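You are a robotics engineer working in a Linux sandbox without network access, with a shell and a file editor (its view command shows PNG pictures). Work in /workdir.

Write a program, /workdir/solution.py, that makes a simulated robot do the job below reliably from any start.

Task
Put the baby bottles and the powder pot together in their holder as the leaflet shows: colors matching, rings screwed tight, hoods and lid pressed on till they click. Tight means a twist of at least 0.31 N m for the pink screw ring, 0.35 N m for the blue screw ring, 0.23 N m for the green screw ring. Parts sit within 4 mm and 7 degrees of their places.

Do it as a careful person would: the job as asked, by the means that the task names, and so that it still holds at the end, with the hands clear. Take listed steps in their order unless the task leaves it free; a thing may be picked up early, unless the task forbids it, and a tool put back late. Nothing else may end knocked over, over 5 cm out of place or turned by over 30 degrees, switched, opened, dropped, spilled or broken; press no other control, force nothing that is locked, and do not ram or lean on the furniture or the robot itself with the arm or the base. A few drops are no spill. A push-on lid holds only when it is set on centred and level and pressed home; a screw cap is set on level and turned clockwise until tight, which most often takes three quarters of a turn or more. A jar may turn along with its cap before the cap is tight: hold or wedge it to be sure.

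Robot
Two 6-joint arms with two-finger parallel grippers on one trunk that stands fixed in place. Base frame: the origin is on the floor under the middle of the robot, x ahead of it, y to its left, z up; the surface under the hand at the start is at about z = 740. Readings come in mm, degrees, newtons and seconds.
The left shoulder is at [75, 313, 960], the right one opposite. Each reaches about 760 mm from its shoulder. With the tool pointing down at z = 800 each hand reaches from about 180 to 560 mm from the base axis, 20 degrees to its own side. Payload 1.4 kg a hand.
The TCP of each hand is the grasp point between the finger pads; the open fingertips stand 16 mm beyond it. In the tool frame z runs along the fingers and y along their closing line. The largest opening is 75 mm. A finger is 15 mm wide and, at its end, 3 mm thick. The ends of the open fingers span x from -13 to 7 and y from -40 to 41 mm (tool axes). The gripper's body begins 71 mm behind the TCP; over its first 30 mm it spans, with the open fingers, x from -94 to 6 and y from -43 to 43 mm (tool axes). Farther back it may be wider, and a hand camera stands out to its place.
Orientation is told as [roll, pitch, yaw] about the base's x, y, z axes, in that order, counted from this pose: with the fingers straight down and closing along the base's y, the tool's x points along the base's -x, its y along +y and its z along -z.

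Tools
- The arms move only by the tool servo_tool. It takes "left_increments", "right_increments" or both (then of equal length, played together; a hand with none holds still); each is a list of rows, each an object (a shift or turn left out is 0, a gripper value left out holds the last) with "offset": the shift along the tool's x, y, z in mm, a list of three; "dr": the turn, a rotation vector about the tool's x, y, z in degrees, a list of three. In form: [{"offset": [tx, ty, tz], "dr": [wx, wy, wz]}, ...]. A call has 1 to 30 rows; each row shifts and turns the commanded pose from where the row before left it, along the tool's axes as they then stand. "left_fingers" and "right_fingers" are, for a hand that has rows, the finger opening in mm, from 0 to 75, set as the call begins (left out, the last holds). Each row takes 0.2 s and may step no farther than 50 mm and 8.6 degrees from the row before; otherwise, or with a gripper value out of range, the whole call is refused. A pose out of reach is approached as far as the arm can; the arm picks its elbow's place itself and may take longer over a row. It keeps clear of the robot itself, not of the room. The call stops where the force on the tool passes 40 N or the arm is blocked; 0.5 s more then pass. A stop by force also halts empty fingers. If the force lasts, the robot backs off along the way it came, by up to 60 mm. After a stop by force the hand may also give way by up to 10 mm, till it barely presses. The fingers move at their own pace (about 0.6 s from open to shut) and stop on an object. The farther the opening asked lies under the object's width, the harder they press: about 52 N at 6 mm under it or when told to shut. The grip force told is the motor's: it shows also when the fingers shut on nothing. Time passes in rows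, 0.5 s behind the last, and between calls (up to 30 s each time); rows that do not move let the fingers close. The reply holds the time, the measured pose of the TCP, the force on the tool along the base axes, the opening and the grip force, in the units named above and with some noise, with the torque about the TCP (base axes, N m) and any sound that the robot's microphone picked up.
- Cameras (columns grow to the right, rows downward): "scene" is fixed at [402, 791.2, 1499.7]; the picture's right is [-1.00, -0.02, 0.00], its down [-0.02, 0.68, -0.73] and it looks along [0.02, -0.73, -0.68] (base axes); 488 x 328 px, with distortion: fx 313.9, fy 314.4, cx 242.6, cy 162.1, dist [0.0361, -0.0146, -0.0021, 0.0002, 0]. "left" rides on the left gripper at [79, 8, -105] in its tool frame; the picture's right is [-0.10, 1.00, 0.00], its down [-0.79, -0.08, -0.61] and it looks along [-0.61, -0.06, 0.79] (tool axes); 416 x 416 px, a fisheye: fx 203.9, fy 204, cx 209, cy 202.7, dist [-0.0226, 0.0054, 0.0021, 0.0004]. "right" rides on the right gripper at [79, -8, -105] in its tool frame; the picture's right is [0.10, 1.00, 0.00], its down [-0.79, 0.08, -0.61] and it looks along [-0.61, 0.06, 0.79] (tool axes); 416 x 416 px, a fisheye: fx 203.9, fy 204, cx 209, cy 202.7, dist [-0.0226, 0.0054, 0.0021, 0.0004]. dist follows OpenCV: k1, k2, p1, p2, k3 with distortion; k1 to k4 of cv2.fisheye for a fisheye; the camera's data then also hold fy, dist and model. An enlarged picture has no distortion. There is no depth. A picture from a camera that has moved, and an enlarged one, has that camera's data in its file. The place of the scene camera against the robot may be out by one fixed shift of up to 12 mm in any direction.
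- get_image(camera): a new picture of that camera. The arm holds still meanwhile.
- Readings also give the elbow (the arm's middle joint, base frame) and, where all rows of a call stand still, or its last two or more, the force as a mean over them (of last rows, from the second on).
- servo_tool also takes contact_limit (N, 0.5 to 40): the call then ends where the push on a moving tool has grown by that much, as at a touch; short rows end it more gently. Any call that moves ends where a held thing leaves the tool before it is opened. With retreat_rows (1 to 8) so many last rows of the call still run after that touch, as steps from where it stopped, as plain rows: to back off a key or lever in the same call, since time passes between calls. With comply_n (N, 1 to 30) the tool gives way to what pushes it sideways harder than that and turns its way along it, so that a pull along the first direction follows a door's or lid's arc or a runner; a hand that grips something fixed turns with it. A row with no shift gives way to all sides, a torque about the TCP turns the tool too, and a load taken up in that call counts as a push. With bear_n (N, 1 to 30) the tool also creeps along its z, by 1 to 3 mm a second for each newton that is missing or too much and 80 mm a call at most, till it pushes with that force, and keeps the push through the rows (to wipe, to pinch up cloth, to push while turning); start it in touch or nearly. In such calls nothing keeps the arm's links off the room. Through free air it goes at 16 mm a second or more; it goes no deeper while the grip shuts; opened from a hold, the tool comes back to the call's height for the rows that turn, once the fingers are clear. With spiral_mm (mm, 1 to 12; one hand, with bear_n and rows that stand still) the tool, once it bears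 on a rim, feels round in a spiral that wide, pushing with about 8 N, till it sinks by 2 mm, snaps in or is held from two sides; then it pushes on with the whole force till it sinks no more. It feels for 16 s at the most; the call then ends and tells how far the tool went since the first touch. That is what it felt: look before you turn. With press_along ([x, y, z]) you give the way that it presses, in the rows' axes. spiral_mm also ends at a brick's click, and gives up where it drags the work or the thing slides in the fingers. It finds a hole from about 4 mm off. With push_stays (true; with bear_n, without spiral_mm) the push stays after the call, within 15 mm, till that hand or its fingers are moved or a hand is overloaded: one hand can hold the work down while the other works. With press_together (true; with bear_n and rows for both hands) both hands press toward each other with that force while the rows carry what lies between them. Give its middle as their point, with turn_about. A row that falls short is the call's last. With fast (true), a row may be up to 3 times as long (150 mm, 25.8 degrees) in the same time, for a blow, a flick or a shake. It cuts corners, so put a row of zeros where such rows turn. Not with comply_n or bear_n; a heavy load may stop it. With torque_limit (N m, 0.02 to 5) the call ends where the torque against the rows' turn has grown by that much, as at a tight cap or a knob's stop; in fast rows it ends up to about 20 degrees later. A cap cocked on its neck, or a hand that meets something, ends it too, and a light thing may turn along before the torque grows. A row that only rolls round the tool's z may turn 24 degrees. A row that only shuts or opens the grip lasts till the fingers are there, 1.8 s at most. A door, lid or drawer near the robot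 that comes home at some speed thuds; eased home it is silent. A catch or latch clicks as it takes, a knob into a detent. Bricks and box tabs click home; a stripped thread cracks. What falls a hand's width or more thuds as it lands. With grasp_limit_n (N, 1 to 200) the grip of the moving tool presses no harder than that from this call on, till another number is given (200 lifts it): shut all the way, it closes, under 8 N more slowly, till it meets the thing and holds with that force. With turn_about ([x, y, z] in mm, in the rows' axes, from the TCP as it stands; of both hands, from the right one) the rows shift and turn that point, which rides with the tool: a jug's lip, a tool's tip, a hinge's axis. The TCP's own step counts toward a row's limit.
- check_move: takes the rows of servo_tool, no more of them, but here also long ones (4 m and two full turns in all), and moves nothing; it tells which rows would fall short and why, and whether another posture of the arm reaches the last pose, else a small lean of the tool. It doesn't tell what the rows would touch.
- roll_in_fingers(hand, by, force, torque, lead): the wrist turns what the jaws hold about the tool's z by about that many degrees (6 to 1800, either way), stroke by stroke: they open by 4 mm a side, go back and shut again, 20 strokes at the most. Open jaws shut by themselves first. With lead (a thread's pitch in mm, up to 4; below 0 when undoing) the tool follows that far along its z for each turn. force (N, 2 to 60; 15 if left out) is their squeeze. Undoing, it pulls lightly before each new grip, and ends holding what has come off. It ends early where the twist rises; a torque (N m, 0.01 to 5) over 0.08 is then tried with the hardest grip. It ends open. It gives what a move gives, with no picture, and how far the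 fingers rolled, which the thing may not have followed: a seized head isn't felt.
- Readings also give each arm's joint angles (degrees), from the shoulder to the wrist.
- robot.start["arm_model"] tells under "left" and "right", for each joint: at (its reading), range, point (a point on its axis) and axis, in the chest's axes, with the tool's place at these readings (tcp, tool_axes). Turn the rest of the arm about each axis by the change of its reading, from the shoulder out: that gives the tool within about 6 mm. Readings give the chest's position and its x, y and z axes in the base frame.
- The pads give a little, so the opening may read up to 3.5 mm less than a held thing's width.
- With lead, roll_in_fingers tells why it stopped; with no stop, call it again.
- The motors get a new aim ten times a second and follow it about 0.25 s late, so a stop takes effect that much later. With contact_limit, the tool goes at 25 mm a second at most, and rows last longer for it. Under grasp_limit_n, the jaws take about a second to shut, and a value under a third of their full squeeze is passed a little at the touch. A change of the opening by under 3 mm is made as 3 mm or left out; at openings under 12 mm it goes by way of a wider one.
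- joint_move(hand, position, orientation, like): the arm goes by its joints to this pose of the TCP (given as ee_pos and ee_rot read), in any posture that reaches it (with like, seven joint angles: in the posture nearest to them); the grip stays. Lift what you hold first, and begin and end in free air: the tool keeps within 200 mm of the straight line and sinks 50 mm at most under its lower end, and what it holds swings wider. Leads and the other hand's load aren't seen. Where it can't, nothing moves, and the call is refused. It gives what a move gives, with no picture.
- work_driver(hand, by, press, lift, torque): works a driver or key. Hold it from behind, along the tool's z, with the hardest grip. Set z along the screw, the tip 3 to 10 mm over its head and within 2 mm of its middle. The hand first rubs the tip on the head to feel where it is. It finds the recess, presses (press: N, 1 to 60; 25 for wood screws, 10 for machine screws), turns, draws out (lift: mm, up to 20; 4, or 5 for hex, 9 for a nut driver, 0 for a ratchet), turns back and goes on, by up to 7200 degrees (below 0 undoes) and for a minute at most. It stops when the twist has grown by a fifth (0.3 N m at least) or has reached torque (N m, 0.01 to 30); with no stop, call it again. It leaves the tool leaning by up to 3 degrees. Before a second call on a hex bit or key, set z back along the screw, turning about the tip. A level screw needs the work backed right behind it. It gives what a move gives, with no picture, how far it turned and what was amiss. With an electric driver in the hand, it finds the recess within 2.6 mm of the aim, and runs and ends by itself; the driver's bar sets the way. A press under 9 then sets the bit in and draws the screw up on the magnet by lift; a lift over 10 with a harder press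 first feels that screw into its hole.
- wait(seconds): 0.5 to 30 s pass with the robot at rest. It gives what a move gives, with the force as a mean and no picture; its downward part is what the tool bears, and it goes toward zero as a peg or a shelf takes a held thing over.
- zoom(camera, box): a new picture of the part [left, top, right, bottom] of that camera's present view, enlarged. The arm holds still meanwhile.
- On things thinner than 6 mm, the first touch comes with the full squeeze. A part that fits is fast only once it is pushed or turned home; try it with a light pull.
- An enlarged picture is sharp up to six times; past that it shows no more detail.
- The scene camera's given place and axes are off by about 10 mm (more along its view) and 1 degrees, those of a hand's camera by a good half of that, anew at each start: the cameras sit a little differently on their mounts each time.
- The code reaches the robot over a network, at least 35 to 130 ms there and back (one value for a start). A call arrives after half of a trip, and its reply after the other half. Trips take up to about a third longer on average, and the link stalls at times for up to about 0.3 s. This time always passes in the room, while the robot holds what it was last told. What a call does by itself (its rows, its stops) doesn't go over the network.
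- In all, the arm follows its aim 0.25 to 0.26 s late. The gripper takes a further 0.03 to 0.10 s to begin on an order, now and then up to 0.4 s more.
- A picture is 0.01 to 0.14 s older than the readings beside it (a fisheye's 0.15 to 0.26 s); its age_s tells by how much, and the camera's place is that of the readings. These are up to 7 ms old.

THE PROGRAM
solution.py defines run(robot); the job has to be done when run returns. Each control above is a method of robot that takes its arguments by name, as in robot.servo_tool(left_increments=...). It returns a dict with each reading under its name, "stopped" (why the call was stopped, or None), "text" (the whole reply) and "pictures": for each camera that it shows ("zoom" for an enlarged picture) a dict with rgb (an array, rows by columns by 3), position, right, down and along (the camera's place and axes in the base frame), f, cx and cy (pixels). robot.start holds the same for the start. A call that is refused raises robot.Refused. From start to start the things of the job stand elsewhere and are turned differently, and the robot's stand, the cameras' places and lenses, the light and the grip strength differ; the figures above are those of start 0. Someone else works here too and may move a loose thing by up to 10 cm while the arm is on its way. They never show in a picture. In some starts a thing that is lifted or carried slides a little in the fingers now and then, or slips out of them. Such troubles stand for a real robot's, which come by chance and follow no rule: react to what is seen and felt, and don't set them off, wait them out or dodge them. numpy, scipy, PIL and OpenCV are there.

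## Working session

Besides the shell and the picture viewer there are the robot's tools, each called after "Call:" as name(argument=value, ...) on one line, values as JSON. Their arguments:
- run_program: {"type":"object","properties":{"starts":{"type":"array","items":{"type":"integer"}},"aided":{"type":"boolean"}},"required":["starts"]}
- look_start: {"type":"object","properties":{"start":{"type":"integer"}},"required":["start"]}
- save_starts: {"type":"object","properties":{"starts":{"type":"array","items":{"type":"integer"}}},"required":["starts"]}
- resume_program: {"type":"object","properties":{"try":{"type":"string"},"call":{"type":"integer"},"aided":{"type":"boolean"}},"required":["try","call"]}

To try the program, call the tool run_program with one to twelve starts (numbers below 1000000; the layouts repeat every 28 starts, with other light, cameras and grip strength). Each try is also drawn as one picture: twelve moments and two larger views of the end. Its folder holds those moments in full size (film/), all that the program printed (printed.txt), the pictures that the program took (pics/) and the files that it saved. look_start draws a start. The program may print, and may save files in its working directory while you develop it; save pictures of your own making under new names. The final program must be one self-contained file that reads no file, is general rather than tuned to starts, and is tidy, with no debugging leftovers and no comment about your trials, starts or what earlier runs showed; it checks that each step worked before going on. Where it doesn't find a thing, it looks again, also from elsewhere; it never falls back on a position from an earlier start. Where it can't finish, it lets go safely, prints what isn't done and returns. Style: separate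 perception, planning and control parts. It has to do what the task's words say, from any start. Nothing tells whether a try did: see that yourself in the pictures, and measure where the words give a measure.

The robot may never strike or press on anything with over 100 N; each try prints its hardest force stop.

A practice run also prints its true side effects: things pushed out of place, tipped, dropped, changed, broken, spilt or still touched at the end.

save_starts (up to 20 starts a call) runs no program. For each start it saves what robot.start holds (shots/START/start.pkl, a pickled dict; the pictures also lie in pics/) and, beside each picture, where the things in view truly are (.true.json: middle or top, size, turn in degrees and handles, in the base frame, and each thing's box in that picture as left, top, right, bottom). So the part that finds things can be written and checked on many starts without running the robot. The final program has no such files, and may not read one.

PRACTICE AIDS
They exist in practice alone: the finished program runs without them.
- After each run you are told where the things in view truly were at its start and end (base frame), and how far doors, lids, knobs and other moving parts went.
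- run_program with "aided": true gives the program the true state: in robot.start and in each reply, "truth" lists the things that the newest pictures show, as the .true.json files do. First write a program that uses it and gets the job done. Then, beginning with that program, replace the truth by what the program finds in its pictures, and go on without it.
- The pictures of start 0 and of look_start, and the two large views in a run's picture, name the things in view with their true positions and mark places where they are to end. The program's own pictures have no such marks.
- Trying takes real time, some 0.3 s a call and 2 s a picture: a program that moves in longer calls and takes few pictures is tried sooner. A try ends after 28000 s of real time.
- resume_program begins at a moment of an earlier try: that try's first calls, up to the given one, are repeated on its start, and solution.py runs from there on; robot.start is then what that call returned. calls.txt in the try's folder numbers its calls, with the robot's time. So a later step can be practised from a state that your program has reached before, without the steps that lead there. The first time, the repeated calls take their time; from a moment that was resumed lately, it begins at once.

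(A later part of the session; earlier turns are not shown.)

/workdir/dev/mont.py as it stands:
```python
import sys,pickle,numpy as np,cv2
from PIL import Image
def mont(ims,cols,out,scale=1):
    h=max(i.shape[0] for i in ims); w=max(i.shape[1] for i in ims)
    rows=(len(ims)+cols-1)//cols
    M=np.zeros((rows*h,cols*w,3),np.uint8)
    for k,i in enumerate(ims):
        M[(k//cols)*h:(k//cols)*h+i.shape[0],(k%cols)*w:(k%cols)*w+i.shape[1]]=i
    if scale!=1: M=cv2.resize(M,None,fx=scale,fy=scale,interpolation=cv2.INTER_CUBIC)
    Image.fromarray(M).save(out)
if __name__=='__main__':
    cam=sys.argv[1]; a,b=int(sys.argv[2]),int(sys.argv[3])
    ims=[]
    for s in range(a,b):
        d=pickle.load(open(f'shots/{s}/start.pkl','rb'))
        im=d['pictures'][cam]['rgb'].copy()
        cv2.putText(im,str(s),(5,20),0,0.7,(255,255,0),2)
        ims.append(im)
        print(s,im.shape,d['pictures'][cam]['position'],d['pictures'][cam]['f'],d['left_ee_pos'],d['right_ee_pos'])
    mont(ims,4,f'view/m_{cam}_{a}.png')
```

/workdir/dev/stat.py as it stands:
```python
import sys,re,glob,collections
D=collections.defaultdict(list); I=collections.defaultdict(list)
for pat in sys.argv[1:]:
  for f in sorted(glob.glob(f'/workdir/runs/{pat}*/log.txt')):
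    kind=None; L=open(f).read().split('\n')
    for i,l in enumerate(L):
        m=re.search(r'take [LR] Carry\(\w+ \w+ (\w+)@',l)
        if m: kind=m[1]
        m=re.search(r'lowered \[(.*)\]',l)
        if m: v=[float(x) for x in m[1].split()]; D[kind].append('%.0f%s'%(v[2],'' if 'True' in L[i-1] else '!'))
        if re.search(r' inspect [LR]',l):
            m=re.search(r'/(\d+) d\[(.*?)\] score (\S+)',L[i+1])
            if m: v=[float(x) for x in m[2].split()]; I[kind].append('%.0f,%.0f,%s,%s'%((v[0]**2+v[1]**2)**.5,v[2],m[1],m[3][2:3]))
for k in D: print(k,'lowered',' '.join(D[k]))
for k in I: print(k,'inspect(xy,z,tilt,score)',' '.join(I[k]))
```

```bash
cd /workdir && cat src/e_search.py src/f_room.py; cat exp/z_log.py exp/zz.py; cat dev/build.sh dev/lg.sh dev/tw.sh
```

```text
# =============================================================================
# Perception: finding the parts
# =============================================================================

# The ways in which a part rests: the tilt of its axis and the height of its origin over the table.
USUAL_RESTS = {"well": [(0, PLATE)], "vent": [(81, 3.3), (0, 10)]}
FALLEN_RESTS = {"bottle": [(90, 25.8)], "pot": [(90, 26)], "hood": [(90, 26), (180, 45)], "teat": [(110, 16.4)],
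                "ring": [(90, 26), (180, 21.5)], "lid": [(180, 12)]}


@dataclass
class Sighting:
    """A part as one picture shows it, in the camera's frame."""
    picture: Picture
    kind: str
    colour: str
    seen: np.ndarray
    score: float

    @property
    def part(self):
        return Part(self.kind, self.colour, self.picture.camera @ self.seen)


def resting_pose(spot, azimuth, tilt, height):
    return pose(flat(spot) + (TABLE + height) * Z, about(2, azimuth) @ about(1, tilt))


def patches(picture, part, view, thorough):
    """For each patch of the part's colour: its middle, or pixels all over it where it is larger than the part."""
    mask = ((picture.paint(part) > 0.5) & view).astype(np.uint8)
    _, labels, stats, middles = cv2.connectedComponentsWithStats(mask)
    for label in np.flatnonzero(stats[1:, cv2.CC_STAT_AREA] >= 12) + 1:
        pixel = picture.pixel_size(picture.on_level(middles[label], TABLE + 30))
        size = stats[label, cv2.CC_STAT_AREA] * pixel ** 2 / part.shape.patch
        seeds = middles[label][None][:int(0.2 < size < 2.6)]
        if size > 1.5 and thorough:
            step = int(12 / pixel) + 1
            seeds = np.vstack([seeds, step * np.argwhere(labels[::step, ::step] == label)[:, ::-1]])
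        spots = picture.on_level(seeds, TABLE + 30)
        yield seeds[(spots[:, 0] > 100) & (spots[:, 0] < 900) & (np.abs(spots[:, 1]) < 950)]


def guesses(picture, part, pixel, tilt, height):
    """The ways in which the part may rest at a tilt so that its colour shows at the pixel."""
    lying = 0 < tilt < 180
    for azimuth in range(0, 360, 15) if lying else [0]:
        rest = resting_pose(np.zeros(3), azimuth, tilt, height)
        mark = apply(rest, part.shape.mark)
        spot = picture.on_level(pixel, mark[2])
        bulge = 0.75 * part.shape.radius * (part.kind == "bottle" and not lying)
        yield part.at(shifted(rest, spot - mark + bulge * unit(flat(spot - picture.eye))))


def judge(picture, part, search, others=(), loose=6.0):
    """Fits a part near a guess and scores the fit from 0 to 1; loose tells how far its height may be off."""
    tilt = (3, 3, 10) if abs(part.axis[2]) < 0.9 else 0
    fit = fit_parts(picture, [part], search, (30, 30, loose), tilt, others)
    found = part.at(fit.motion @ part.pose)
    score = np.sqrt(fit.quality * overlap(picture, found, others)) * ramp(fit.share, 0.3, 0.7)
    return Sighting(picture, part.kind, part.colour, inverse(picture.camera) @ found.pose, float(score))


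def detect(picture, wanted, known=(), thorough=False, fallen=False):
    """All that looks like one of the wanted (kind, colour) pairs and is none of the known parts."""
    found, view = [], picture.open_view(known)
    for kind, colour in sorted(set(wanted)):
        part = Part(kind, colour, pose())
        rests = USUAL_RESTS.get(kind, [(0, 0)]) + fallen * FALLEN_RESTS.get(kind, [])
        for seeds, rest in itertools.product(patches(picture, part, view, thorough), rests):
            if 0 < rest[0] < 180 and len(seeds) > 8:
                seeds = seeds[::len(seeds) // 8]
            rough = [(overlap(picture, guess), guess) for seed in seeds for guess in guesses(picture, part, seed, *rest)]
            rough.sort(key=lambda item: -item[0])
            found += [judge(picture, guess, 14.0, known) for score, guess in rough[:1 + 3 * thorough] if score > 0.12]
    return [sighting for sighting in found if sighting.score > 0.3]


def calibrate(pictures, tracks):
    """Adjusts the arm models so that all sightings of each part agree, and tells where the parts' centres lie."""
    models = list(dict.fromkeys(picture.model for picture in pictures))
    sightings = [sighting for track in tracks for sighting in track]
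    owner = np.repeat(np.arange(len(tracks)), [len(track) for track in tracks])
    hands = np.array([s.picture.model.hand for s in sightings])
    q, slack = (np.array([getattr(s.picture, key) for s in sightings]) for key in ("q", "slack"))
    seen = np.array([apply(s.seen, SHAPES[s.kind].centre) for s in sightings])
    distance = length(seen)[:, None]
    doubt = np.array([[2.0 if s.kind in ("teat", "vent", "well") else 1.0] for s in sightings])
    spots = np.array([np.median([s.part.centre for s in track], 0) for track in tracks])
    kinds = [track[0].kind for track in tracks]
    levels = np.array([TABLE + SHAPES[kind].centre[2] + PLATE * (kind == "well") for kind in kinds])
    loose = np.array([100.0 if kind == "vent" else 0.5 for kind in kinds])
    size = len(ArmModel.USUAL)
    known = {}

    def cameras(model, terms):
        if (model.hand, terms.tobytes()) not in known:
            model.errors = model.USUAL + model.SPREAD * terms
            known[model.hand, terms.tobytes()] = model.tool(q, slack) @ model.mount * (hands == model.hand)[:, None, None]
        return known[model.hand, terms.tobytes()]

    def misfit(x):
        terms, centres = x[:len(models) * size], spots + x[len(models) * size:].reshape(-1, 3)
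        camera = sum(cameras(model, own) for model, own in zip(models, terms.reshape(-1, size)))
        expected = apply(inverse(camera), centres[owner][:, None])[:, 0]
        across = (unit(expected) - unit(seen)) * distance / (0.5 + 0.0015 * distance) / np.sqrt(doubt)
        deep = (length(expected)[:, None] / distance - 1) / (0.025 * doubt ** 2)
        return np.concatenate([across.ravel(), deep.ravel(), (centres[:, 2] - levels) / loose, terms])

    x = np.concatenate([(m.errors - m.USUAL) / m.SPREAD for m in models] + [np.zeros(spots.size)])
    for loss, scale in (("soft_l1", 3.0), ("cauchy", 2.5)):
        x = least_squares(misfit, x, loss=loss, f_scale=scale, max_nfev=25, ftol=1e-4).x
        known.clear()
    for model, terms in zip(models, x[:len(models) * size].reshape(-1, size)):
        model.errors = model.USUAL + model.SPREAD * terms
    for picture in pictures:
        picture.locate()
    return spots + x[len(models) * size:].reshape(-1, 3)


def gather(sightings, wanted, radius):
    """The best supported place for each wanted part, as lists of sightings; no two share a place."""
    centres = np.array([s.part.centre for s in sightings]).reshape(-1, 3)
    groups = []
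    for seed, centre in zip(sightings, centres):
        near = [s for s, gap in zip(sightings, length(flat(centres - centre)))
                if gap < radius and (s.kind, s.colour) == (seed.kind, seed.colour)]
        groups.append(list({id(s.picture): s for s in sorted(near, key=lambda s: s.score)}.values()))
    groups.sort(key=lambda group: -sum(s.score ** 4 for s in group))
    tracks, missing, taken = [], list(wanted), []
    for group in groups:
        centre = np.median([s.part.centre for s in group], 0)
        if (group[0].kind, group[0].colour) in missing and all(length(flat(centre - t)) > 28 for t in taken):
            missing.remove((group[0].kind, group[0].colour))
            tracks.append(group)
            taken.append(centre)
    return tracks


def merged(track, centre=None):
    """One part out of its sightings."""
    parts = [sighting.part for sighting in track]
    weights = np.array([s.score ** 4 / length(s.seen[:3, 3]) ** 2 for s in track])
    axes = np.array([part.axis for part in parts])
    leader = max(axes, key=lambda axis: weights[angle_between(axes, axis) < 20].sum())
    weights = weights * (angle_between(axes, leader) < 20)
    axis = unit(weights @ axes) if leader[2] < 0.9 else Z
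    centre = weights @ np.array([part.centre for part in parts]) / weights.sum() if centre is None else centre
    return parts[0].at(pose(centre - parts[0].shape.centre[2] * axis, align(Z, axis)))


def holder_wells(middle, azimuth):
    return [Part("well", colour, resting_pose(middle + offset * direction(azimuth), azimuth, 0, PLATE))
            for colour, offset in zip(WELL_ORDER, WELL_OFFSETS)]


def holder_through(wells):
    """All wells of the holder, from two or more of them that agree; none if there are no such."""
    for count in (4, 3, 2):
        for some in itertools.combinations(wells, count):
            offsets = np.array([WELL_OFFSETS[WELL_ORDER.index(well.colour)] for well in some])
            feet = np.array([flat(well.foot) for well in some])
            azimuth = heading((offsets - offsets.mean()) @ feet)
            middles = feet - np.outer(offsets, direction(azimuth))
            if np.ptp(offsets) > 0 and length(middles - middles.mean(0)).max() < 7:
                return holder_wells(middles.mean(0), azimuth)
    return []


def cross_check(pictures, parts, known=()):
    """Sightings of the parts in all the pictures that should show them."""
    sightings = [judge(picture, part, 5.0, [*known, *(p for p in parts if length(p.centre - part.centre) > 40)], 1.5)
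                 for part in parts for picture in pictures
                 if length(part.centre - picture.eye) < 620 and picture.sees(part.centre)]
    return [sighting for sighting in sightings if sighting.score > 0.42]


def seek(pictures, wanted, known, fallen):
    """Those of the wanted parts on which two or more of the pictures agree."""
    sightings = [s for picture in pictures for s in detect(picture, wanted, known, True, fallen)]
    leads = [merged(track) for track in gather(sightings, 4 * wanted, 16.0)]
    sightings = [sighting for lead in leads for sighting in cross_check(pictures, [lead], known)]
    return [merged(track) for track in gather(sightings, wanted, 16.0) if len(track) > 1]


def lacking(parts):
    wanted = list(KIT)
    for part in parts:
        wanted.remove((part.kind, part.colour))
    return wanted


def take_stock(pictures):
    """Calibrates the arms on the survey's pictures and tells where the parts are."""
    for model in {picture.model for picture in pictures}:
        model.tint = wood_tint([picture for picture in pictures if picture.model is model])
    sightings = [sighting for picture in pictures for sighting in detect(picture, KIT)]
    single = [item for item in KIT if KIT.count(item) == 1]
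    for wanted, radius, least in ((single, 60.0, 0.55), (KIT, 20.0, 0.5)):
        tracks = gather([s for s in sightings if s.score > least], wanted, radius)
        calibrate(pictures, [track for track in tracks if len(track) > 1])
    leads = [merged(track) for track in gather(sightings, KIT + 2 * [("teat", "amber")], 16.0)]
    tracks = [track for track in gather(cross_check(pictures, leads), KIT, 16.0) if len(track) > 1]
    parts = [merged(track, centre) for track, centre in zip(tracks, calibrate(pictures, tracks))]
    parts = holder_through([p for p in parts if p.kind == "well"]) + [p for p in parts if p.kind != "well"]
    return parts + seek(pictures, lacking(parts), parts, False)


# =============================================================================
# Perception: what else stands on the table
# =============================================================================

POST_HEIGHT, POST_RADIUS, POST_PITCH = 45.0, 9.0, 68.5
STAND_HALF = (95.0, 30.0)


class Room:
    """A map of heights. Space is empty where the pictures show the bare table or the floor through it."""
    CELL = 5.0
    ORIGIN = np.array([50.0, -850.0, TABLE])
    SIZE = (180, 340, 72)

    def __init__(self, pictures, parts):
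        self.ground = self.ORIGIN + self.CELL * np.moveaxis(np.indices(self.SIZE[:2] + (1,)), 0, -1)[:, :, 0]
        views = [picture.open_view(parts) for picture in pictures]
        woods = [ndimage.binary_erosion(picture.colour("wood") > 0.5) for picture in pictures]
        hits, looks = self.votes(pictures, [np.logical_and(woods, views), views])
        labels, _ = ndimage.label(ndimage.binary_opening(hits >= np.maximum(2, 0.4 * looks), iterations=2))
        self.wood = labels == np.bincount(labels[labels > 0]).argmax()
        table = cv2.convexHull(np.argwhere(self.wood)[:, ::-1].astype(np.int32))
        table = cv2.fillConvexPoly(np.zeros(self.SIZE[:2], np.uint8), table, 1) > 0
        inner, bare = ndimage.binary_erosion(table, iterations=4), ndimage.binary_erosion(self.wood, iterations=3)
        clear, telling = [], []
        for picture, wood, view in zip(pictures, woods, views):
            pixels = picture.grid(1)
            behind = self.cells(picture.on_level(pixels, TABLE))[:2]
            beside = ~inner[behind] & (picture.rays(pixels)[..., 2] < -0.6) & (picture.colour("grey") > 0.5)
            clear.append(view & (wood | beside))
            telling.append(view & bare[behind])
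        self.heights = self.carve(pictures, views, clear, telling)
        self.posts = self.find_posts(pictures, [picture.open_view() for picture in pictures])
        self.wood |= table & np.any([self.under(part, 25.0) for part in parts], 0)
        self.forget(parts)

    def cells(self, points):
        index = np.clip(np.round((points - self.ORIGIN) / self.CELL), 0, np.array(self.SIZE) - 1).astype(int)
        return tuple(np.moveaxis(index, -1, 0))

    def votes(self, pictures, masks, height=0.0, where=True):
        """For each list of masks, one mask a picture: on how many of them each cell lies at a height."""
        rows, columns = np.nonzero(np.broadcast_to(where, self.SIZE[:2]))
        points = self.ground[rows, columns] + height * Z
        counts = np.zeros((len(masks),) + self.SIZE[:2], int)
        for picture, *own in zip(pictures, *masks):
            pixels = picture.pixels(points)
            shown = picture.lens.covers(pixels) & (length(points - picture.eye) < 750)
            u, v = np.round(pixels[shown]).astype(int).T
            counts[:, rows[shown], columns[shown]] += np.array([mask[v, u] for mask in own])
        return counts

    def carve(self, pictures, views, clear, telling):
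        """A column is solid up to where it is first seen through, or as high as it hides bare table."""
        hiding = np.logical_and(telling, np.logical_not(clear))
        heights, base, solid = np.zeros(self.SIZE[:2]), True, True
        for height in np.arange(0.0, self.CELL * self.SIZE[2] - 60, 8.0):
            hits, looks, hides, tells = self.votes(pictures, [clear, views, hiding, telling], height, base)
            thinnest = np.ones(2 * [int(max(2, height / 30))])
            solid = ndimage.binary_opening(solid & (hits < np.maximum(2, 0.3 * looks)) & (hits < looks), thinnest)
            tall = ndimage.binary_opening((hides > 0.8 * tells) & (tells > 1), thinnest)
            heights[solid | tall] = 1.1 * height + 4.0
            base = heights > 0
        return base * ndimage.grey_dilation(ndimage.grey_closing(heights, (4, 4)), (2, 2))
< truncated lines 275-281 >
...zeros((2,) + low.shape)
        for picture, view in zip(pictures, views):
            light, pixels = np.log(picture.rgb.mean(-1) + 5), picture.pixels(points)
            shown = picture.lens.covers(pixels) & (length(points - picture.eye) < 500)
            u, v = np.round(pixels[shown]).astype(int).T
            darkness[tuple(index[shown].T)] += ((cv2.GaussianBlur(light, (0, 0), 3.0) - light) * view)[v, u]
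            looks[tuple(index[shown].T)] += view[v, u]
        darkness = ndimage.grey_dilation(darkness / (looks + 1), (2, 2))
        steps = POST_PITCH * direction(np.arange(0.0, 180.0, 2.0))[:, None] * [[-1], [0], [1]]
        middles = np.argsort(-darkness[tuple(index.T)])[:400]
        trios = np.round(index[middles, None, None] + steps[..., :2] * 2 / self.CELL).astype(int)
        scores = ndimage.map_coordinates(darkness, np.moveaxis(trios, -1, 0), order=0)
        best = np.unravel_index(np.sqrt(np.maximum(scores, 0)).sum(-1).argmax(), scores.shape[:2])
        return points[middles[best[0]]] + steps[best[1]] if np.median(scores[best]) > 0.15 else np.zeros((0, 3))

    def under(self, part, margin):
        """The cells over which a part lies."""
        spine = apply(part.pose, np.linspace(0, part.shape.height, 12)[:, None] * Z)
        radius = 8.0 if part.kind == "vent" and part.axis[2] < 0.9 else part.shape.reach
        return length(flat(self.ground[:, :, None] - spine)).min(-1) < radius + margin

    def forget(self, parts):
        """Takes out of the map what is known to be parts of the set."""
        for part in parts:
            self.heights[self.under(part, 6.0)] = 0.0
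        stand = self.stand_distance(self.ground)
        self.heights[stand < 22] = 0.0
        filled = self.CELL * np.arange(self.SIZE[2]) < self.heights[..., None] - 5.0
        self.distances = (self.CELL * ndimage.distance_transform_edt(~filled) - self.CELL / 2).astype(np.float32)
        self.bare = self.CELL * ndimage.distance_transform_edt(self.wood & (self.heights == 0) & (stand > 0))

    def stand_distance(self, points):
        distance = np.full(points.shape[:-1], 99.0)
        if len(self.posts):
            near = length(points - self.posts[1]) < 170
            x, y, z = ((points[near] - self.posts[1]) @ about(2, heading(self.posts[2] - self.posts[0]))).T
            plate = np.c_[np.abs(x) - STAND_HALF[0], np.abs(y) - STAND_HALF[1], z + POST_HEIGHT - PLATE]
            posts = np.c_[np.hypot(np.minimum(np.abs(x), np.abs(np.abs(x) - POST_PITCH)), y) - POST_RADIUS, z - 2]
            distance[near] = np.minimum(length(np.maximum(plate, 0)), length(np.maximum(posts, 0)))
        return distance

    def distance(self, points):
        return np.minimum(self.distances[self.cells(points)], self.stand_distance(points))

    def space(self, points):
        """How far the bare table reaches round each point."""
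        return self.bare[self.cells(points)[:2]]


# ---------------------------------------------------------------- development log
import pickle, time as _time, functools, traceback, os, copy
np.set_printoptions(precision=1, suppress=True, linewidth=220)
_LOG = open('log.txt', 'w'); _PICS = open('looks.pkl', 'wb'); _S = dict(calls=0, job=None, depth=0, pics=0, truth=None)
def log(*a):
    j = _S['job']; t = j.body.reply['time'] if j else 0
    print('%6.1f #%d' % (t, _S['calls']), '  ' * _S['depth'], *a, file=_LOG, flush=True)
def _lean(T): return int(round(np.degrees(np.arcsin(-T[2, 0]))))
def _fmt(v):
    if isinstance(v, Part): return '%s@%s/%.0f' % (v.name, v.centre.round(1), angle_between(v.axis, Z))
    if isinstance(v, Arm): return v.hand[0].upper()
    if isinstance(v, Carry): return 'Carry(%s %s%s lean %d -> %s %s lean %d cost %.1f)' % (v.hand, _fmt(v.part), '' if v.handling is HANDLING[v.part.kind] else ' SPARE', _lean(v.part.frame @ v.grasp), 'seat' if v.goal.well else 'rest', v.goal.centre.round(), _lean(v.end), v.cost)
    if isinstance(v, np.ndarray) and v.shape == (4, 4): return 'T%s yaw %d lean %d' % (v[:3, 3].round(1), heading(-v[:3, 0]), _lean(v))
    if isinstance(v, np.ndarray): return str(v.round(1)) if v.size < 7 else 'arr%s' % (v.shape,)
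    if isinstance(v, (tuple, list)): return '(' + ', '.join(_fmt(x) for x in v[:5]) + ')'
    if isinstance(v, float): return '%.2f' % v
    if isinstance(v, Picture): return 'pic%d' % getattr(v, 'number', -1)
    if isinstance(v, Fit): return 'Fit q%.2f s%.2f' % (v.quality, v.share)
    if isinstance(v, Sighting): return 'Sight %.2f %s' % (v.score, _fmt(v.part))
    return str(v)[:60]
def _wrap(cls, name, after=None):
    f = getattr(cls, name)
    @functools.wraps(f)
    def g(self, *a, **k):
        log(name, *[_fmt(x) for x in a]); _S['depth'] += 1
        try: r = f(self, *a, **k)
        except Mishap as e: log('MISHAP', e); raise
        finally: _S['depth'] -= 1
        extra = after(self, *a) if after else ''
        if r is not None or extra: log(' ', name, '->', _fmt(r), extra or '')
        return r
    setattr(cls, name, g)
def _true(point, n=1):
    T = _S['truth'] or []
    T = sorted(T, key=lambda t: length(np.array(t['centre']) - point))[:n]
    return ' '.join('[%s %s yaw %s tilt %s z%s]' % (t['name'], t['centre'], t['yaw'], t['tilt'], t['foot_top_z']) for t in T)
_call = Body.call
def _logged_call(self, control, ways=None, **k):
    r = _call(self, control, ways, **k); _S['calls'] += 1
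    if r.get('truth'): _S['truth'] = r['truth']
    if control == 'servo_tool':
        special = {x: (v if isinstance(v, bool) else np.round(v, 2)) for x, v in k.items() if not x.endswith(('increments','along'))}
        for h in SIDE:
            if h + '_increments' in k and (r['stopped'] or r.get('heard') or set(special) - {'left_fingers', 'right_fingers'}):
                a = self.arms[h]
                log('.', h[0], len(k[h + '_increments']), ' '.join('%s=%s' % x for x in special.items()), _fmt(a.tool), 'F', r.get(h + '_mean force', r[h + '_ft_force']), 'M', r[h + '_ft_torque'], 'w', a.opening, r.get('heard') or '', (r['stopped'] or '')[:70],
                    {x: v for x, v in r.items() if not x.startswith(('left', 'right', 'chest', 'stop')) and x not in ('stopped', 'text', 'time', 'truth', 'pictures', 'heard')} or '')
    return r
Body.call = _logged_call
_pinit = Picture.__init__
def _logged_picture(self, data, arm):
    _pinit(self, data, arm); j = _S['job']; self.number = _S['pics']; _S['pics'] += 1
    d = dict(data); d['rgb'] = cv2.imencode('.png', data['rgb'])[1]
    parts = [(p.kind, p.colour, p.pose, j.parts.index(p.well) if p.well else None) for p in j.parts] if j else []
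    pickle.dump(dict(n=self.number, data=d, hand=arm.hand, q=arm.q, slack=arm.slack, w=arm.opening, model=dict(arm.model.__dict__), parts=parts, truth=_S['truth'], held=j.parts.index(j.hold.part) if j and j.hold else None), _PICS); _PICS.flush()
Picture.__init__ = _logged_picture
def _wrapf(name, show):
    f = globals()[name]
    def g(*a, **k):
        r = f(*a, **k); s = show(r, *a)
        if s: log('~', name, s)
        return r
    globals()[name] = g
_wrapf('fit_tilted', lambda r, pic, part, *a: '%s %s d%s score %.2f %s' % (_fmt(pic), _fmt(r[0]), (r[0].centre - part.centre).round(1), r[1], _true(r[0].centre)))
_wrapf('overlap', lambda r, pic, part, *a: part.well is not None and not pic.lens.fisheye and _S['job'].hold is not None and '%s %.2f' % (part.kind, r))
_wrapf('judge', lambda r, pic, part, *a: not pic.lens.fisheye and '%s %s d%s %s' % (_fmt(pic), _fmt(r), (r.part.centre - part.centre).round(1), _true(r.part.centre)))
_wrapf('fit_parts', lambda r, pic, parts, *a: not pic.lens.fisheye and (len(parts) > 1 or parts[0].kind == 'well' or tuple(a[1]) == (10, 10, 2.0)) and _S['job'] and _S['job'].planner and '%s %s %s d%s' % (_fmt(pic), [p.kind for p in parts], _fmt(r), (apply(r.motion, parts[-1].centre) - parts[-1].centre).round(1)))
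_review = review
def review(picture, parts, carried):
    before = [p.centre for p in parts]; gone = _review(picture, parts, carried)
    moved = ['%s %s' % (p.name, (p.centre - b).round()) for p, b in zip(parts, before) if length(p.centre - b) > 9]
    if moved or gone: log('~ review', _fmt(picture), 'moved', moved, 'gone', [p.name for p in gone])
    return gone
for _n in ('take_stock', 'look_round', 'take', 'relay', 'seat', 'sight_seat', 'press', 'tighten', 'screw', 'twist', 'press_home', 'let_go', 'lower_on', 'inspect', 'put_away', 'put_aside', 'put_down_here'):
    _wrap(Job, _n)
_wrap(Job, 'look_at_held', lambda j, arm: 'inside %s axis %s' % (j.hold.inside[:3, 3].round(1), (100 * j.hold.inside[:3, 2]).round()))
_lo = Job.lower_on
def _lower(self, arm, end, seat):
    r = _lo(self, arm, end, seat); log('  lowered', ((arm.tool @ self.hold.inside)[:3, 3] - seat).round(1)); return r
Job.lower_on = _lower
_mv = Body.move
def _move(self, routes, *a, **k):
    r = _mv(self, routes, *a, **k)
    if r == FELL_SHORT: log('SHORT', {h: (self.arms[h].q - routes[h][-1]).round(1) for h in routes}, {h: self.arms[h].q for h in routes})
    return r
Body.move = _move
_centre = Arm.centre
def _logged_centre(self, point, target, within):
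    a = (target - apply(self.tool, point)).round(1); c = _S['calls']; _centre(self, point, target, within)
    log('centre', a, '->', (target - apply(self.tool, point)).round(1), _S['calls'] - c)
Arm.centre = _logged_centre
_step = Job.step
def _logged_step(self):
    state = {k: v for k, v in self.__dict__.items() if k not in ('body', 'arms')}
    arms = {h: {k: v for k, v in a.__dict__.items() if k != 'body'} for h, a in self.arms.items()}
    def plain(o):
        return o
    if not os.path.exists('room.pkl'): pickle.dump(self.planner.room.__dict__, open('room.pkl', 'wb'))
    P = self.parts
    pickle.dump(dict(parts=[(p.kind, p.colour, p.pose, P.index(p.well) if p.well else None, p in self.fast, self.hops[p]) for p in P], front=self.planner.front,
                     failures=dict(self.failures), surveys=self.surveys, unsure=self.unsure, holder_set=self.holder_set,
                     arms={h: dict(model=dict(a.model.__dict__), lens=dict(a.lens.__dict__), q=a.q, slack=a.slack, droop=a.droop, trail=a.trail) for h, a in self.arms.items()}),
                open('state_%d.pkl' % _S['calls'], 'wb'))
    log('=== step, cpu %.0f' % _time.process_time())
    if STOP_AT and STOP_AT(self): return False
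    return _step(self)
Job.step = _logged_step
STOP_AT = lambda job: sum(job.failures.values()) > 7; RESUME = None; AIDED = True
def _resumed(robot, folder, call):
    st = pickle.load(open(f'{folder}/state_{call}.pkl', 'rb')); first = robot.start
    start = pickle.load(open('/workdir/shots/0/start.pkl', 'rb'))
    robot.start = dict(robot.wait(seconds=0.5), pictures=start['pictures']); job = Job(robot); _S['calls'] = call + 1
    for h, a in job.arms.items():
        d = st['arms'][h]; a.model.__dict__.update(d['model']); a.lens.__dict__.update(d['lens']); a.slack, a.droop, a.trail = d['slack'], d['droop'], d['trail']
    job.parts[:] = [Part(*p[:3]) for p in st['parts']]
    for p, (_, _, _, w, fast, hops) in zip(job.parts, st['parts']):
        p.well = None if w is None else job.parts[w]; job.hops[p] = hops
        if fast: job.fast.add(p)
    room = Room.__new__(Room); room.__dict__ = pickle.load(open(f'{folder}/room.pkl', 'rb'))
    job.planner = Planner({h: a.model for h, a in job.arms.items()}, room, job.parts); job.planner.front = st['front']
    job.surveys, job.unsure, job.holder_set = st['surveys'], st['unsure'], st['holder_set']
    job.take_stock = lambda: None
    return job
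def run(robot):
    job = _resumed(robot, *RESUME) if RESUME else Job(robot); _S['job'] = job
    try: job.assemble()
    except Mishap as mishap: print(f"Stopping: {mishap}")
    except Exception: traceback.print_exc(file=_LOG); _LOG.flush(); print(traceback.format_exc()[-900:])
    job.report(); print('time %.0f calls %d cpu %.0f' % (job.body.reply['time'], _S['calls'], _time.process_time()))

def yaws(job, arm, tag, colour):
    T=job.body.call('get_image',camera='scene').get('truth')
    if not T: return
    d={t['name']:t for t in T}
    r,b,H=d.get(colour+' screw ring'),d.get(colour+' baby bottle'),d.get('bottle holder')
    s = 'TRUE %s' % tag
    if r and b: s+=' ring %s tilt %s/%s rel %s' % (r['centre'],r['tilt'],b['tilt'],(b['yaw']-r['yaw'])%360)
    elif r: s+=' ring %s tilt %s yaw %s' % (r['centre'],r['tilt'],r['yaw'])
    if H: s+=' holder %s yaw %s tilt %s' % (H['centre'],H['yaw'],H['tilt'])
    log(s)
_tw = Job.twist
def _twist(self, arm, ring, *a):
    _S['colour']=ring.colour
    if AIDED: yaws(self, arm, 'before', ring.colour)
    r = _tw(self, arm, ring, *a)
    if AIDED: yaws(self, arm, 'after', ring.colour)
    return r
Job.twist = _twist
_tq = Arm.torque
def _torque(self, axis):
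    r=_tq(self, axis); log('torque %.2f'%r, 'F', self.body.reply.get(self.hand+'_mean force'), 'tilt %.1f'%angle_between(self.tool[:3,:3]@axis,Z))
    if AIDED: yaws(_S['job'], self, '', _S['colour'])
    return r
Arm.torque=_torque
#!/bin/bash
# usage: build.sh [extra files]
cd /workdir; cat src/[a-y]_*.py "$@" > solution.py; python3 -c "import ast;ast.parse(open('solution.py').read())" && wc -l solution.py
#!/bin/bash
# lg.sh run pattern before after [max]; only the best of several fits of one picture is shown
f=/workdir/runs/$1/log.txt; [ -f $f ] || f=$(ls /workdir/runs/$1*/log.txt | head -1)
python3 - "$f" <<'P' | grep -m${5:-1} -B$3 -A$4 -E "$2" | cut -c1-${W:-200}
import sys,re
L=[re.sub(r' M \[[^]]*\]|(left|right)_fingers=0|\.0\b|array','',re.sub(r' +',' ',l).replace('[ ','[').replace(' ]',']')).replace('grasp_limit_n','g').replace('fit_tilted','ft').strip() for l in open(sys.argv[1])]
out=[]
for l in L:
    m=re.search(r'~ ft (pic\d+).*score (\S+)',l)
    if m and out:
        p=re.search(r'~ ft (pic\d+).*score (\S+)',out[-1])
        if p and p[1]==m[1]:
            if float(m[2])>float(p[2]): out[-1]=l
            out[-1]=out[-1].rstrip('+')+'+'
            continue
    out.append(l)
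try: print('\n'.join(out))
except BrokenPipeError: pass
P
#!/bin/bash
# condensed twist log: torque(rel,holder yaw)
for r in "$@"; do python3 - /workdir/runs/$r/log.txt <<'P'
import sys,re
out='';tq=''
for l in open(sys.argv[1]):
    if 'TRUE' in l:
        rel=re.search(r'rel (\S+)',l); H=re.search(r'holder \[(\d+)\S* (-?\d+).*yaw (\S+) tilt (\d+)',l); t=re.search(r'tilt (\d+)/',l)
        if 'before' in l: r0=float(rel[1]) if rel else 0; h0=float(H[3]) if H else 0; out=''; continue
        s='%s(%s,%s%s)'%(tq,'%.0f'%((float(rel[1])-r0+180)%360-180) if rel else '?','%.0f'%(float(H[3])-h0) if H else '?','T'+H[4] if H and H[4]!='0' else '')
        out+=' '+s; tq=''
        if 'after' in l: print(name,out,'tilt',t and t[1])
    m=re.search(r'torque (\S+) F \[.*, (\S+)\] tilt (\S+)',l)
    if m: tq=m[1].replace('0.','.'); last='F%.0f t%.0f'%(float(m[2]),float(m[3]))
    if m and not out: out=last+':'
    m=re.search(r' twist ([LR] \w+)',l)
    if m: name=m[1]
    if 'crack' in l: print(l)
P
done
```

```bash
cd /workdir && cat runs/037_start8/printed.txt | head -30; W=175 dev/lg.sh 037_start8 "MISHAP it does not sit right" 45 40 2>/dev/null
```

```text
pink bottle: it slipped out of the fingers
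pink ring: it does not sit right
pink ring: the amber teat is not where it was seen before
put away: the left arm was stopped
blue ring: the amber teat is not where it was seen before
amber teat: the right arm was stopped
amber teat: it does not go into its place
solution.py:502: RuntimeWarning: overflow encountered in square
  return angle * (1 + np.polyval(self.dist[::-1], angle ** 2) * angle ** 2)
numpy/lib/_polynomial_impl.py:787: RuntimeWarning: invalid value encountered in multiply
  y = y * x + pv
numpy/lib/_polynomial_impl.py:787: RuntimeWarning: overflow encountered in multiply
  y = y * x + pv
solution.py:502: RuntimeWarning: overflow encountered in multiply
  return angle * (1 + np.polyval(self.dist[::-1], angle ** 2) * angle ** 2)
solution.py:518: RuntimeWarning: invalid value encountered in sin
  return np.concatenate([unit(plane) * np.sin(angle), np.cos(angle)], -1)
solution.py:518: RuntimeWarning: invalid value encountered in cos
  return np.concatenate([unit(plane) * np.sin(angle), np.cos(angle)], -1)
amber teat: the fingers did not get hold of it
amber teat: the fingers did not get hold of it
Not done: pink hood, yellow lid, green hood, blue ring, green ring, blue hood, amber teat, pink ring, pink bottle
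time 1227 calls 699 cpu 261
636 #378 lower_on -> True
636 #378 lowered [1. -1.2 -1.]
639 #380 inspect R amber teat@[317.7 22.3 873.]/0 [313.4 19.9 870.6]
639 #381 ~ ft pic133 amber teat@[312.1 17.2 877.]/0 d[-1.3 -2.7 -1.6] score 0.88 [rubber teat [322, 18, 883] yaw -108 tilt 0 z[865, 901]]
639 #381 === step, cpu 118
639 #381 take R Carry(right pink ring@[296. -153.9 755.]/0 lean 0 -> seat [242. -5. 864.] lean 0 cost 0)
643.5 #385 ~ judge pic135 Sight 0.88 pink ring@[300.7 -150.2 755.2]/0 d[-0.5 0.9 0.2] [pink screw ring [306, -151, 751] yaw -19 tilt 0 z[740, 761]]
645.9 #386 centre [0.8 0. 2.6] -> [0.8 0. 2.6] 0
648.5 #387 . r 6 g=45  T[298.9 -150.7 754.5] yaw 30 lean 0 F [0.29, -0.28, 2.52] w 50.5
650.1 #388 take -> True
650.1 #388 seat R pink well@[242.4 -4.5 768.]/0
650.1 #388 sight_seat R pink well@[242.4 -4.5 768.]/0
652.9 #390 look_at_held R
652.9 #391 ~ ft pic137 pink ring@[296.7 -3.4 935.]/1 d[0.5 0.5 -6.3] score 0.98 [pink screw ring [305, -3, 928] yaw -21 tilt 1 z[917, 939]]
652.9 #391 look_at_held -> None inside [-2.8 0.2 20.6] axis [2. -0. -100.]
652.9 #392 ~ fit_parts pic138 ['bottle', 'vent', 'teat'] Fit q0.24 s1.00 d[2.5 -1.6 -1.4]
654.9 #394 look_at_held R
654.9 #395 ~ ft pic140 pink ring@[268.7 38.4 940.5]/0 d[0. 0. -0.1] score 0.97 [pink screw ring [279, 40, 933] yaw -21 tilt 0 z[922, 944]]
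654.9 #395 look_at_held -> None inside [-2.9 0.2 20.7] axis [2. -0. -100.]
654.9 #396 ~ fit_parts pic141 ['bottle', 'vent', 'teat'] Fit q0.55 s1.00 d[-2. -1. 2.7]
654.9 #396 ~ overlap teat 0.79
654.9 #396 sight_seat -> (T[235.7 -12.3 879.1] yaw 30 lean -1, [237.8 -11. 858.4])
654.9 #396 lower_on R T[235.7 -12.3 879.1] yaw 30 lean -1 [237.8 -11. 858.4]
660.3 #399 centre [0.9 -1. -16.3] -> [0.2 -0.6 -16.6] 1
662 #400 . r 5 contact_limit=16 T[236. -10.9 889.8] yaw 30 lean -1 F [1, 0.9, 5.6] w 50.4
663.8 #401 . r 6 bear_n=5 T[236. -10.9 889.7] yaw 30 lean -1 F [0.84, 0.34, 7.08] w 50.4
680.6 #402 . r 4 bear_n=8 spiral_mm=4 T[235.9 -12.5 887.4] yaw 29 lean 1 F [0.44, 0.41, 8.79] w 50.4 {'the right tool went since the first touch': [-0.2, -1.4, -1.2]}
680.6 #402 lower_on -> False
680.6 #402 lowered [0.3 1. 8.4]
683 #404 sight_seat R pink well@[239.8 -9.9 768.]/0
684.7 #406 look_at_held R
684.7 #407 ~ ft pic143 pink ring@[291.5 -11.2 937.1]/1 d[-0.1 -0. 0.] score 0.96 [pink screw ring [301, -9, 930] yaw -21 tilt 1 z[919, 941]]
684.7 #407 look_at_held -> None inside [-3.1 0.2 20.6] axis [4. -0. -100.]
684.7 #408 ~ fit_parts pic144 ['bottle', 'vent', 'teat'] Fit q0.25 s1.00 d[-3.4 3. -5.]
684.7 #408 ~ overlap teat 0.65
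684.7 #408 sight_seat -> (T[234.1 -6.9 871.4] yaw 30 lean -2, [235.9 -5.6 850.7])
684.7 #408 lower_on R T[234.1 -6.9 871.4] yaw 30 lean -2 [235.9 -5.6 850.7]
694.8 #414 centre [-2.1 -0. -18.5] -> [0.1 0.9 -19.7] 4
696.7 #415 . r 5 contact_limit=16 T[236.5 -6.5 878.2] yaw 29 lean -2 F [0, 1, 5.2] w 50.4
698.5 #416 . r 6 bear_n=5 T[236.5 -6.5 878.2] yaw 29 lean -2 F [0.82, 0.15, 6.39] w 50.4
715.3 #417 . r 4 bear_n=8 spiral_mm=4 T[235.8 -6.7 877.3] yaw 29 lean -2 F [0.74, -0.07, 8.93] w 50.4 {'the right tool went since the first touch': [-0.2, -0.4, 0]}
715.3 #417 lower_on -> True
715.3 #417 lowered [1.9 0.3 5.9]
718.9 #420 inspect R pink ring@[239.3 -8.6 864.3]/0 [235.9 -5.6 850.7]
718.9 #421 ~ ft pic145 pink ring@[237.3 -6.6 874.4]/1 d[1.4 -1. 8.7] score 0.90 [pink screw ring [247, -7, 866] yaw -22 tilt 0 z[856, 877]]
718.9 #421 MISHAP it does not sit right
718.9 #421 MISHAP it does not sit right
718.9 #421 let_go
718.9 #421 === step, cpu 121
718.9 #421 take L Carry(left pink ring@[240.7 -9.6 874.4]/1 lean 0 -> seat [239. -9. 864.] lean 0 cost 0)
729 #427 ~ judge pic147 Sight 0.89 pink ring@[238.6 -4.6 875.5]/1 d[0.8 0.2 0.8] [rubber teat [247, -7, 883] yaw 90 tilt 0 z[865, 901]]
731.4 #428 centre [1.1 0.1 0.7] -> [1.1 0.1 0.7] 0
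733.6 #429 . l 6 g=45  T[237.7 -4.1 876.] yaw -50 lean 0 F [-0.39, -0.06, 1.4] w 50.5
735.2 #430 take -> True
735.2 #430 seat L pink well@[239.1 -6.6 768.]/0
735.2 #430 sight_seat L pink well@[239.1 -6.6 768.]/0
736.5 #432 look_at_held L
736.5 #433 ~ ft pic149 pink ring@[289.1 -11.2 938.3]/1 d[0.6 -0.6 -0.2] score 0.83 [rubber teat [297, -15, 946] yaw 89 tilt 0 z[927, 964]]
736.5 #433 look_at_held -> None inside [-2.1 0. 15.7] axis [2. 1. -100.]
736.5 #434 ~ fit_parts pic150 ['bottle', 'vent', 'teat'] Fit q0.10 s1.00 d[2.2 9.7 2.6]
738.8 #436 look_at_held L
738.8 #437 ~ ft pic152 pink ring@[216.6 -48.4 935.7]/0 d[-0. -0. -0.] score 0.83 [rubber teat [225, -51, 942] yaw 90 tilt 1 z[923, 960]]
738.8 #437 look_at_held -> None inside [-2.1 -0. 15.7] axis [2. 1. -100.]
738.8 #438 ~ fit_parts pic153 ['bottle', 'vent', 'teat'] Fit q0.14 s1.00 d[-10.1 3.8 1.8]
740.7 #440 look_at_held L
740.7 #441 ~ ft pic155 pink ring@[264.1 -51.8 937.5]/0 d[0. -0. -0.] score 0.83 [rubber teat [273, -56, 945] yaw 89 tilt 1 z[926, 963]]
740.7 #441 look_at_held -> None inside [-2.1 -0. 15.7] axis [2. 1. -100.]
740.7 #442 ~ fit_parts pic156 ['bottle', 'vent', 'teat'] Fit q0.04 s1.00 d[-1. 0.6 1.7]
743 #444 look_at_held L
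743 #445 ~ ft pic158 pink ring@[194.2 -29.4 970.8]/0 d[-0. 0. -0.] score 0.81 [rubber teat [203, -34, 978] yaw 90 tilt 1 z[959, 996]]
743 #445 look_at_held -> None inside [-2.1 -0. 15.7] axis [2. 1. -100.]
743 #446 ~ fit_parts pic159 ['bottle', 'vent', 'teat'] Fit q0.14 s1.00 d[-0.5 0.5 1.9]
743 #446 MISHAP the amber teat is not where it was seen before
743 #446 MISHAP the amber teat is not where it was seen before
743 #446 let_go
743 #446 put_away L
748.5 #447 SHORT {'left': ([0.8, -6.5, -2.9, 9. , 0.5, 1.6])} {'left': ([62.5, 59.4, 42.7, 76.7, 89.4, -74.])}
748.5 #447 MISHAP the left arm was stopped
748.5 #447 put_aside L
751 #449 put_down_here L
752.8 #450 . l 8 contact_limit=8 T[371.6 -82.4 869.6] yaw -139 lean -1 F [-2.2, 2.5, 0.6] w 50.5 stopped in row 3 (left hand): the force on the tool changed by as much
756.8 #454 === step, cpu 124
756.8 #454 look_round
802 #487 ~ review pic160 moved ['pink hood [-10. -5. 0.]'] gone []
802 #487 ~ review pic166 moved ['yellow lid [-15. -11. 0.]'] gone []
802 #487 take R Carry(right blue ring@[299.6 -245.7 755.]/0 lean 2 -> seat [314. 19. 864.] lean 2 cost 0)
```

```bash
cd /workdir && ls runs/037_start20 | grep -v state_; python3 dev/stat.py 037 2>/dev/null | cut -c1-220; cat dev/lk.py dev/lib.py | head -90
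```

```text
calls.txt
film
film.png
log.txt
looks.pkl
pics
printed.txt
room.pkl
solution.py
pot lowered 1 2 -1
bottle lowered 2 2 2 3 2 3 2 1 24! 25! 1
vent lowered 0 2 3 4 6! 7! 6! 0 0 -1 3 2
teat lowered 2 2 1 7! 2 0 10! 10! 3 -0 1 12! 13! -1 22! 22! 22!
ring lowered -1 0 1 0 2 -0 8! 6 7!
lid lowered 2 0
hood lowered 2 12! 3 3 -0 12! 12! 5 2 1 4
pot inspect(xy,z,tilt,score) 2,1,0,6 1,3,0,6 0,0,1,6
bottle inspect(xy,z,tilt,score) 2,5,1,7 2,2,0,7 1,2,0,8 2,3,0,7 1,2,0,7 2,3,0,7 1,3,1,6 0,2,1,7 5,2,1,7
vent inspect(xy,z,tilt,score) 2,1,1,9 3,6,0,9 2,0,2,8 1,9,1,8 2,4,1,9 2,5,0,9 1,0,1,8 0,0,2,7 1,9,0,8
teat inspect(xy,z,tilt,score) 0,-1,0,8 1,0,0,8 0,1,1,8 1,-2,0,9 1,-2,1,8 2,1,0,8 1,-2,1,7 2,-1,1,8 3,-2,0,8
ring inspect(xy,z,tilt,score) 1,3,1,9 2,0,0,9 1,1,0,9 1,1,0,8 0,3,1,9 2,1,1,9 2,9,1,9
hood inspect(xy,z,tilt,score) 2,4,3,7 7,-2,4,0 4,2,10,5 5,4,2,7 3,3,2,7
import sys; sys.path.insert(0,'/workdir/dev')
from lib import *
# usage: lk.py run n n n ...   (raw pictures with the model's parts drawn in; suffix r = raw only)
L=looks(sys.argv[1]); ims=[]
for a in sys.argv[2:]:
    n=int(a.rstrip('r')); x=[l for l in L if l['n']==n][0]; pic,P=revive(x)
    k=480/pic.rgb.shape[1]
    im=draw(pic,[] if a.endswith('r') else [p for p in P if length(p.centre-pic.eye)<420],k=k,others=P)
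    cv2.putText(im,a,(4,14),0,0.5,(255,255,0)); ims.append(im[:480,:480])
while len(ims)%3 and len(ims)>3: ims.append(0*ims[0])
rows=[np.hstack(ims[i:i+3]) for i in range(0,len(ims),3)]
Image.fromarray(np.vstack(rows)).save('/workdir/view/a.png')
import glob,pickle,sys,json,time,os
for f in sorted(glob.glob('/workdir/src/[a-y]_*.py')): exec(compile(open(f).read(),f,'exec'))
np.set_printoptions(precision=2,suppress=True,linewidth=200)
from mont import mont
from PIL import Image
campose=camera_pose
def truth_parts(T):
    out=[]
    for t in T:
        n=t['name']; p=np.array(t['centre']); col=n.split()[0]; p0=np.array([p[0],p[1],t['foot_top_z'][0]])
        if 'holder' in n:
            for i,c in enumerate(WELL_ORDER): out.append(('well',c,pose(p0+direction(t['yaw'])*(i-1.5)*WELL_PITCH+PLATE*Z)))
        elif 'baby' in n: out.append(('bottle',col,pose(p0)))
        elif 'ring' in n: out.append(('ring',col,pose(p0)))
        elif 'hood' in n: out.append(('hood',col,pose(p0)))
        elif 'teat' in n: out.append(('teat','amber',pose(p0)))
        elif 'lid' in n: out.append(('lid','yellow',pose(p0)))
        elif 'pot' in n: out.append(('pot','cream',pose(p0)))
    return out
def draw(pic,parts,k=2,img=None,others=(),txt=None):
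    im=cv2.resize(np.clip(pic.rgb,0,255).astype(np.uint8),None,fx=k,fy=k,interpolation=cv2.INTER_CUBIC) if img is None else img
    for i,part in enumerate(parts):
        if not pic.sees(part.centre,-40): continue
        e=outline(pic,part,[p for p in others if p is not part])
        for p,c in zip(e.pixels,e.coloured):
            x,y=(p+.5)*k-.5; cv2.circle(im,(int(round(x*8)),int(round(y*8))),5,(255,0,0) if c else (0,255,255),-1,cv2.LINE_AA,3)
        if len(e.pixels) and txt: cv2.putText(im,txt[i],tuple((e.pixels.min(0)*k).astype(int)),0,0.4,(255,255,0))
    return im
def things(s):
    seen={}
    for c in ('scene','left','right'):
        for t in json.load(open(f'/workdir/shots/{s%28}/pics/000_{c}.true.json'))['things']:
            seen[(t['name'],tuple(t['centre']))]=t
    return list(seen.values())
class FakeArm: pass
def load_survey(s,run=None,cal=False):
    run=run or [r for r in ('011','023','024') if glob.glob(f'/workdir/runs/{r}_start{s}/log.pkl')][0]
    L=pickle.load(open(f'/workdir/runs/{run}_start{s}/log.pkl','rb')); pics=[]; arms={}
    for h in SIDE:
        l=[x for x in L if x['h']==h]; st=l[0]
        nominal=inverse(forward(h,st['q']))@camera_pose(st['pic'])
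        old=pickle.load(open(f'/workdir/dev/stock{s}.pkl','rb'))[0][h]
        a=FakeArm(); a.model=ArmModel(h,old[1]); a.nominal=nominal
        if cal: a.model.errors=old[0].copy()
        arms[h]=a
        for x in l:
            if x['tag']=='survey' or x['tag']=='start':
                a.q,a.slack,a.opening=x['q'],x['slack'],x['w']; pics.append(Picture(x['pic'],a))
    for a in arms.values(): a.model.tint=wood_tint([p for p in pics if p.model is a.model])
    return arms,pics
def truth_list(s):
    out=[(k,c,apply(p,SHAPES[k].centre)) for k,c,p in truth_parts(things(s))]
    for t in things(s):
        if 'vent' in t['name']: out.append(('vent','teal',np.array(t['centre'],float)))
    return out
def old_parts(s): return [Part(*p) for p in pickle.load(open(f'/workdir/dev/stock{s}.pkl','rb'))[1]]
def gauge(parts,s):
    """similarity-free offset field: returns function truth->model"""
    A=[];B=[]
    for p in parts:
        for k,c,x in truth_list(s):
            if (k,c)==(p.kind,p.colour) and k in('ring','hood','well','bottle','pot') and length(x-p.centre)<40: A.append(x[:2]);B.append(p.centre[:2])
    A,B=np.array(A),np.array(B); a,b=A.mean(0),B.mean(0); u,_,v=np.linalg.svd((B-b).T@(A-a)); R=np.eye(3); R[:2,:2]=u@v
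    return pose(np.r_[b,0]-R@np.r_[a,0],R)
def looks(run):
    f=open((glob.glob(f"/workdir/runs/{run}/looks.pkl")+glob.glob(f"/workdir/runs/{run}*/looks.pkl"))[0],'rb'); out=[]
    while True:
        try: out.append(pickle.load(f))
        except EOFError: return out
def mk_model(d):
    m=ArmModel.__new__(ArmModel); m.__dict__.update(d); return m
def mk_parts(L):
    P=[Part(*p[:3]) for p in L]
    for p,l in zip(P,L): p.well=None if l[3] is None else P[l[3]]
    return P
def revive(x):
    a=FakeArm(); a.model=mk_model(x['model']); a.q,a.slack,a.opening=x['q'],x['slack'],x['w']
    d=dict(x['data']); d['rgb']=cv2.imdecode(d['rgb'],1); return Picture(d,a),mk_parts(x['parts'])
```

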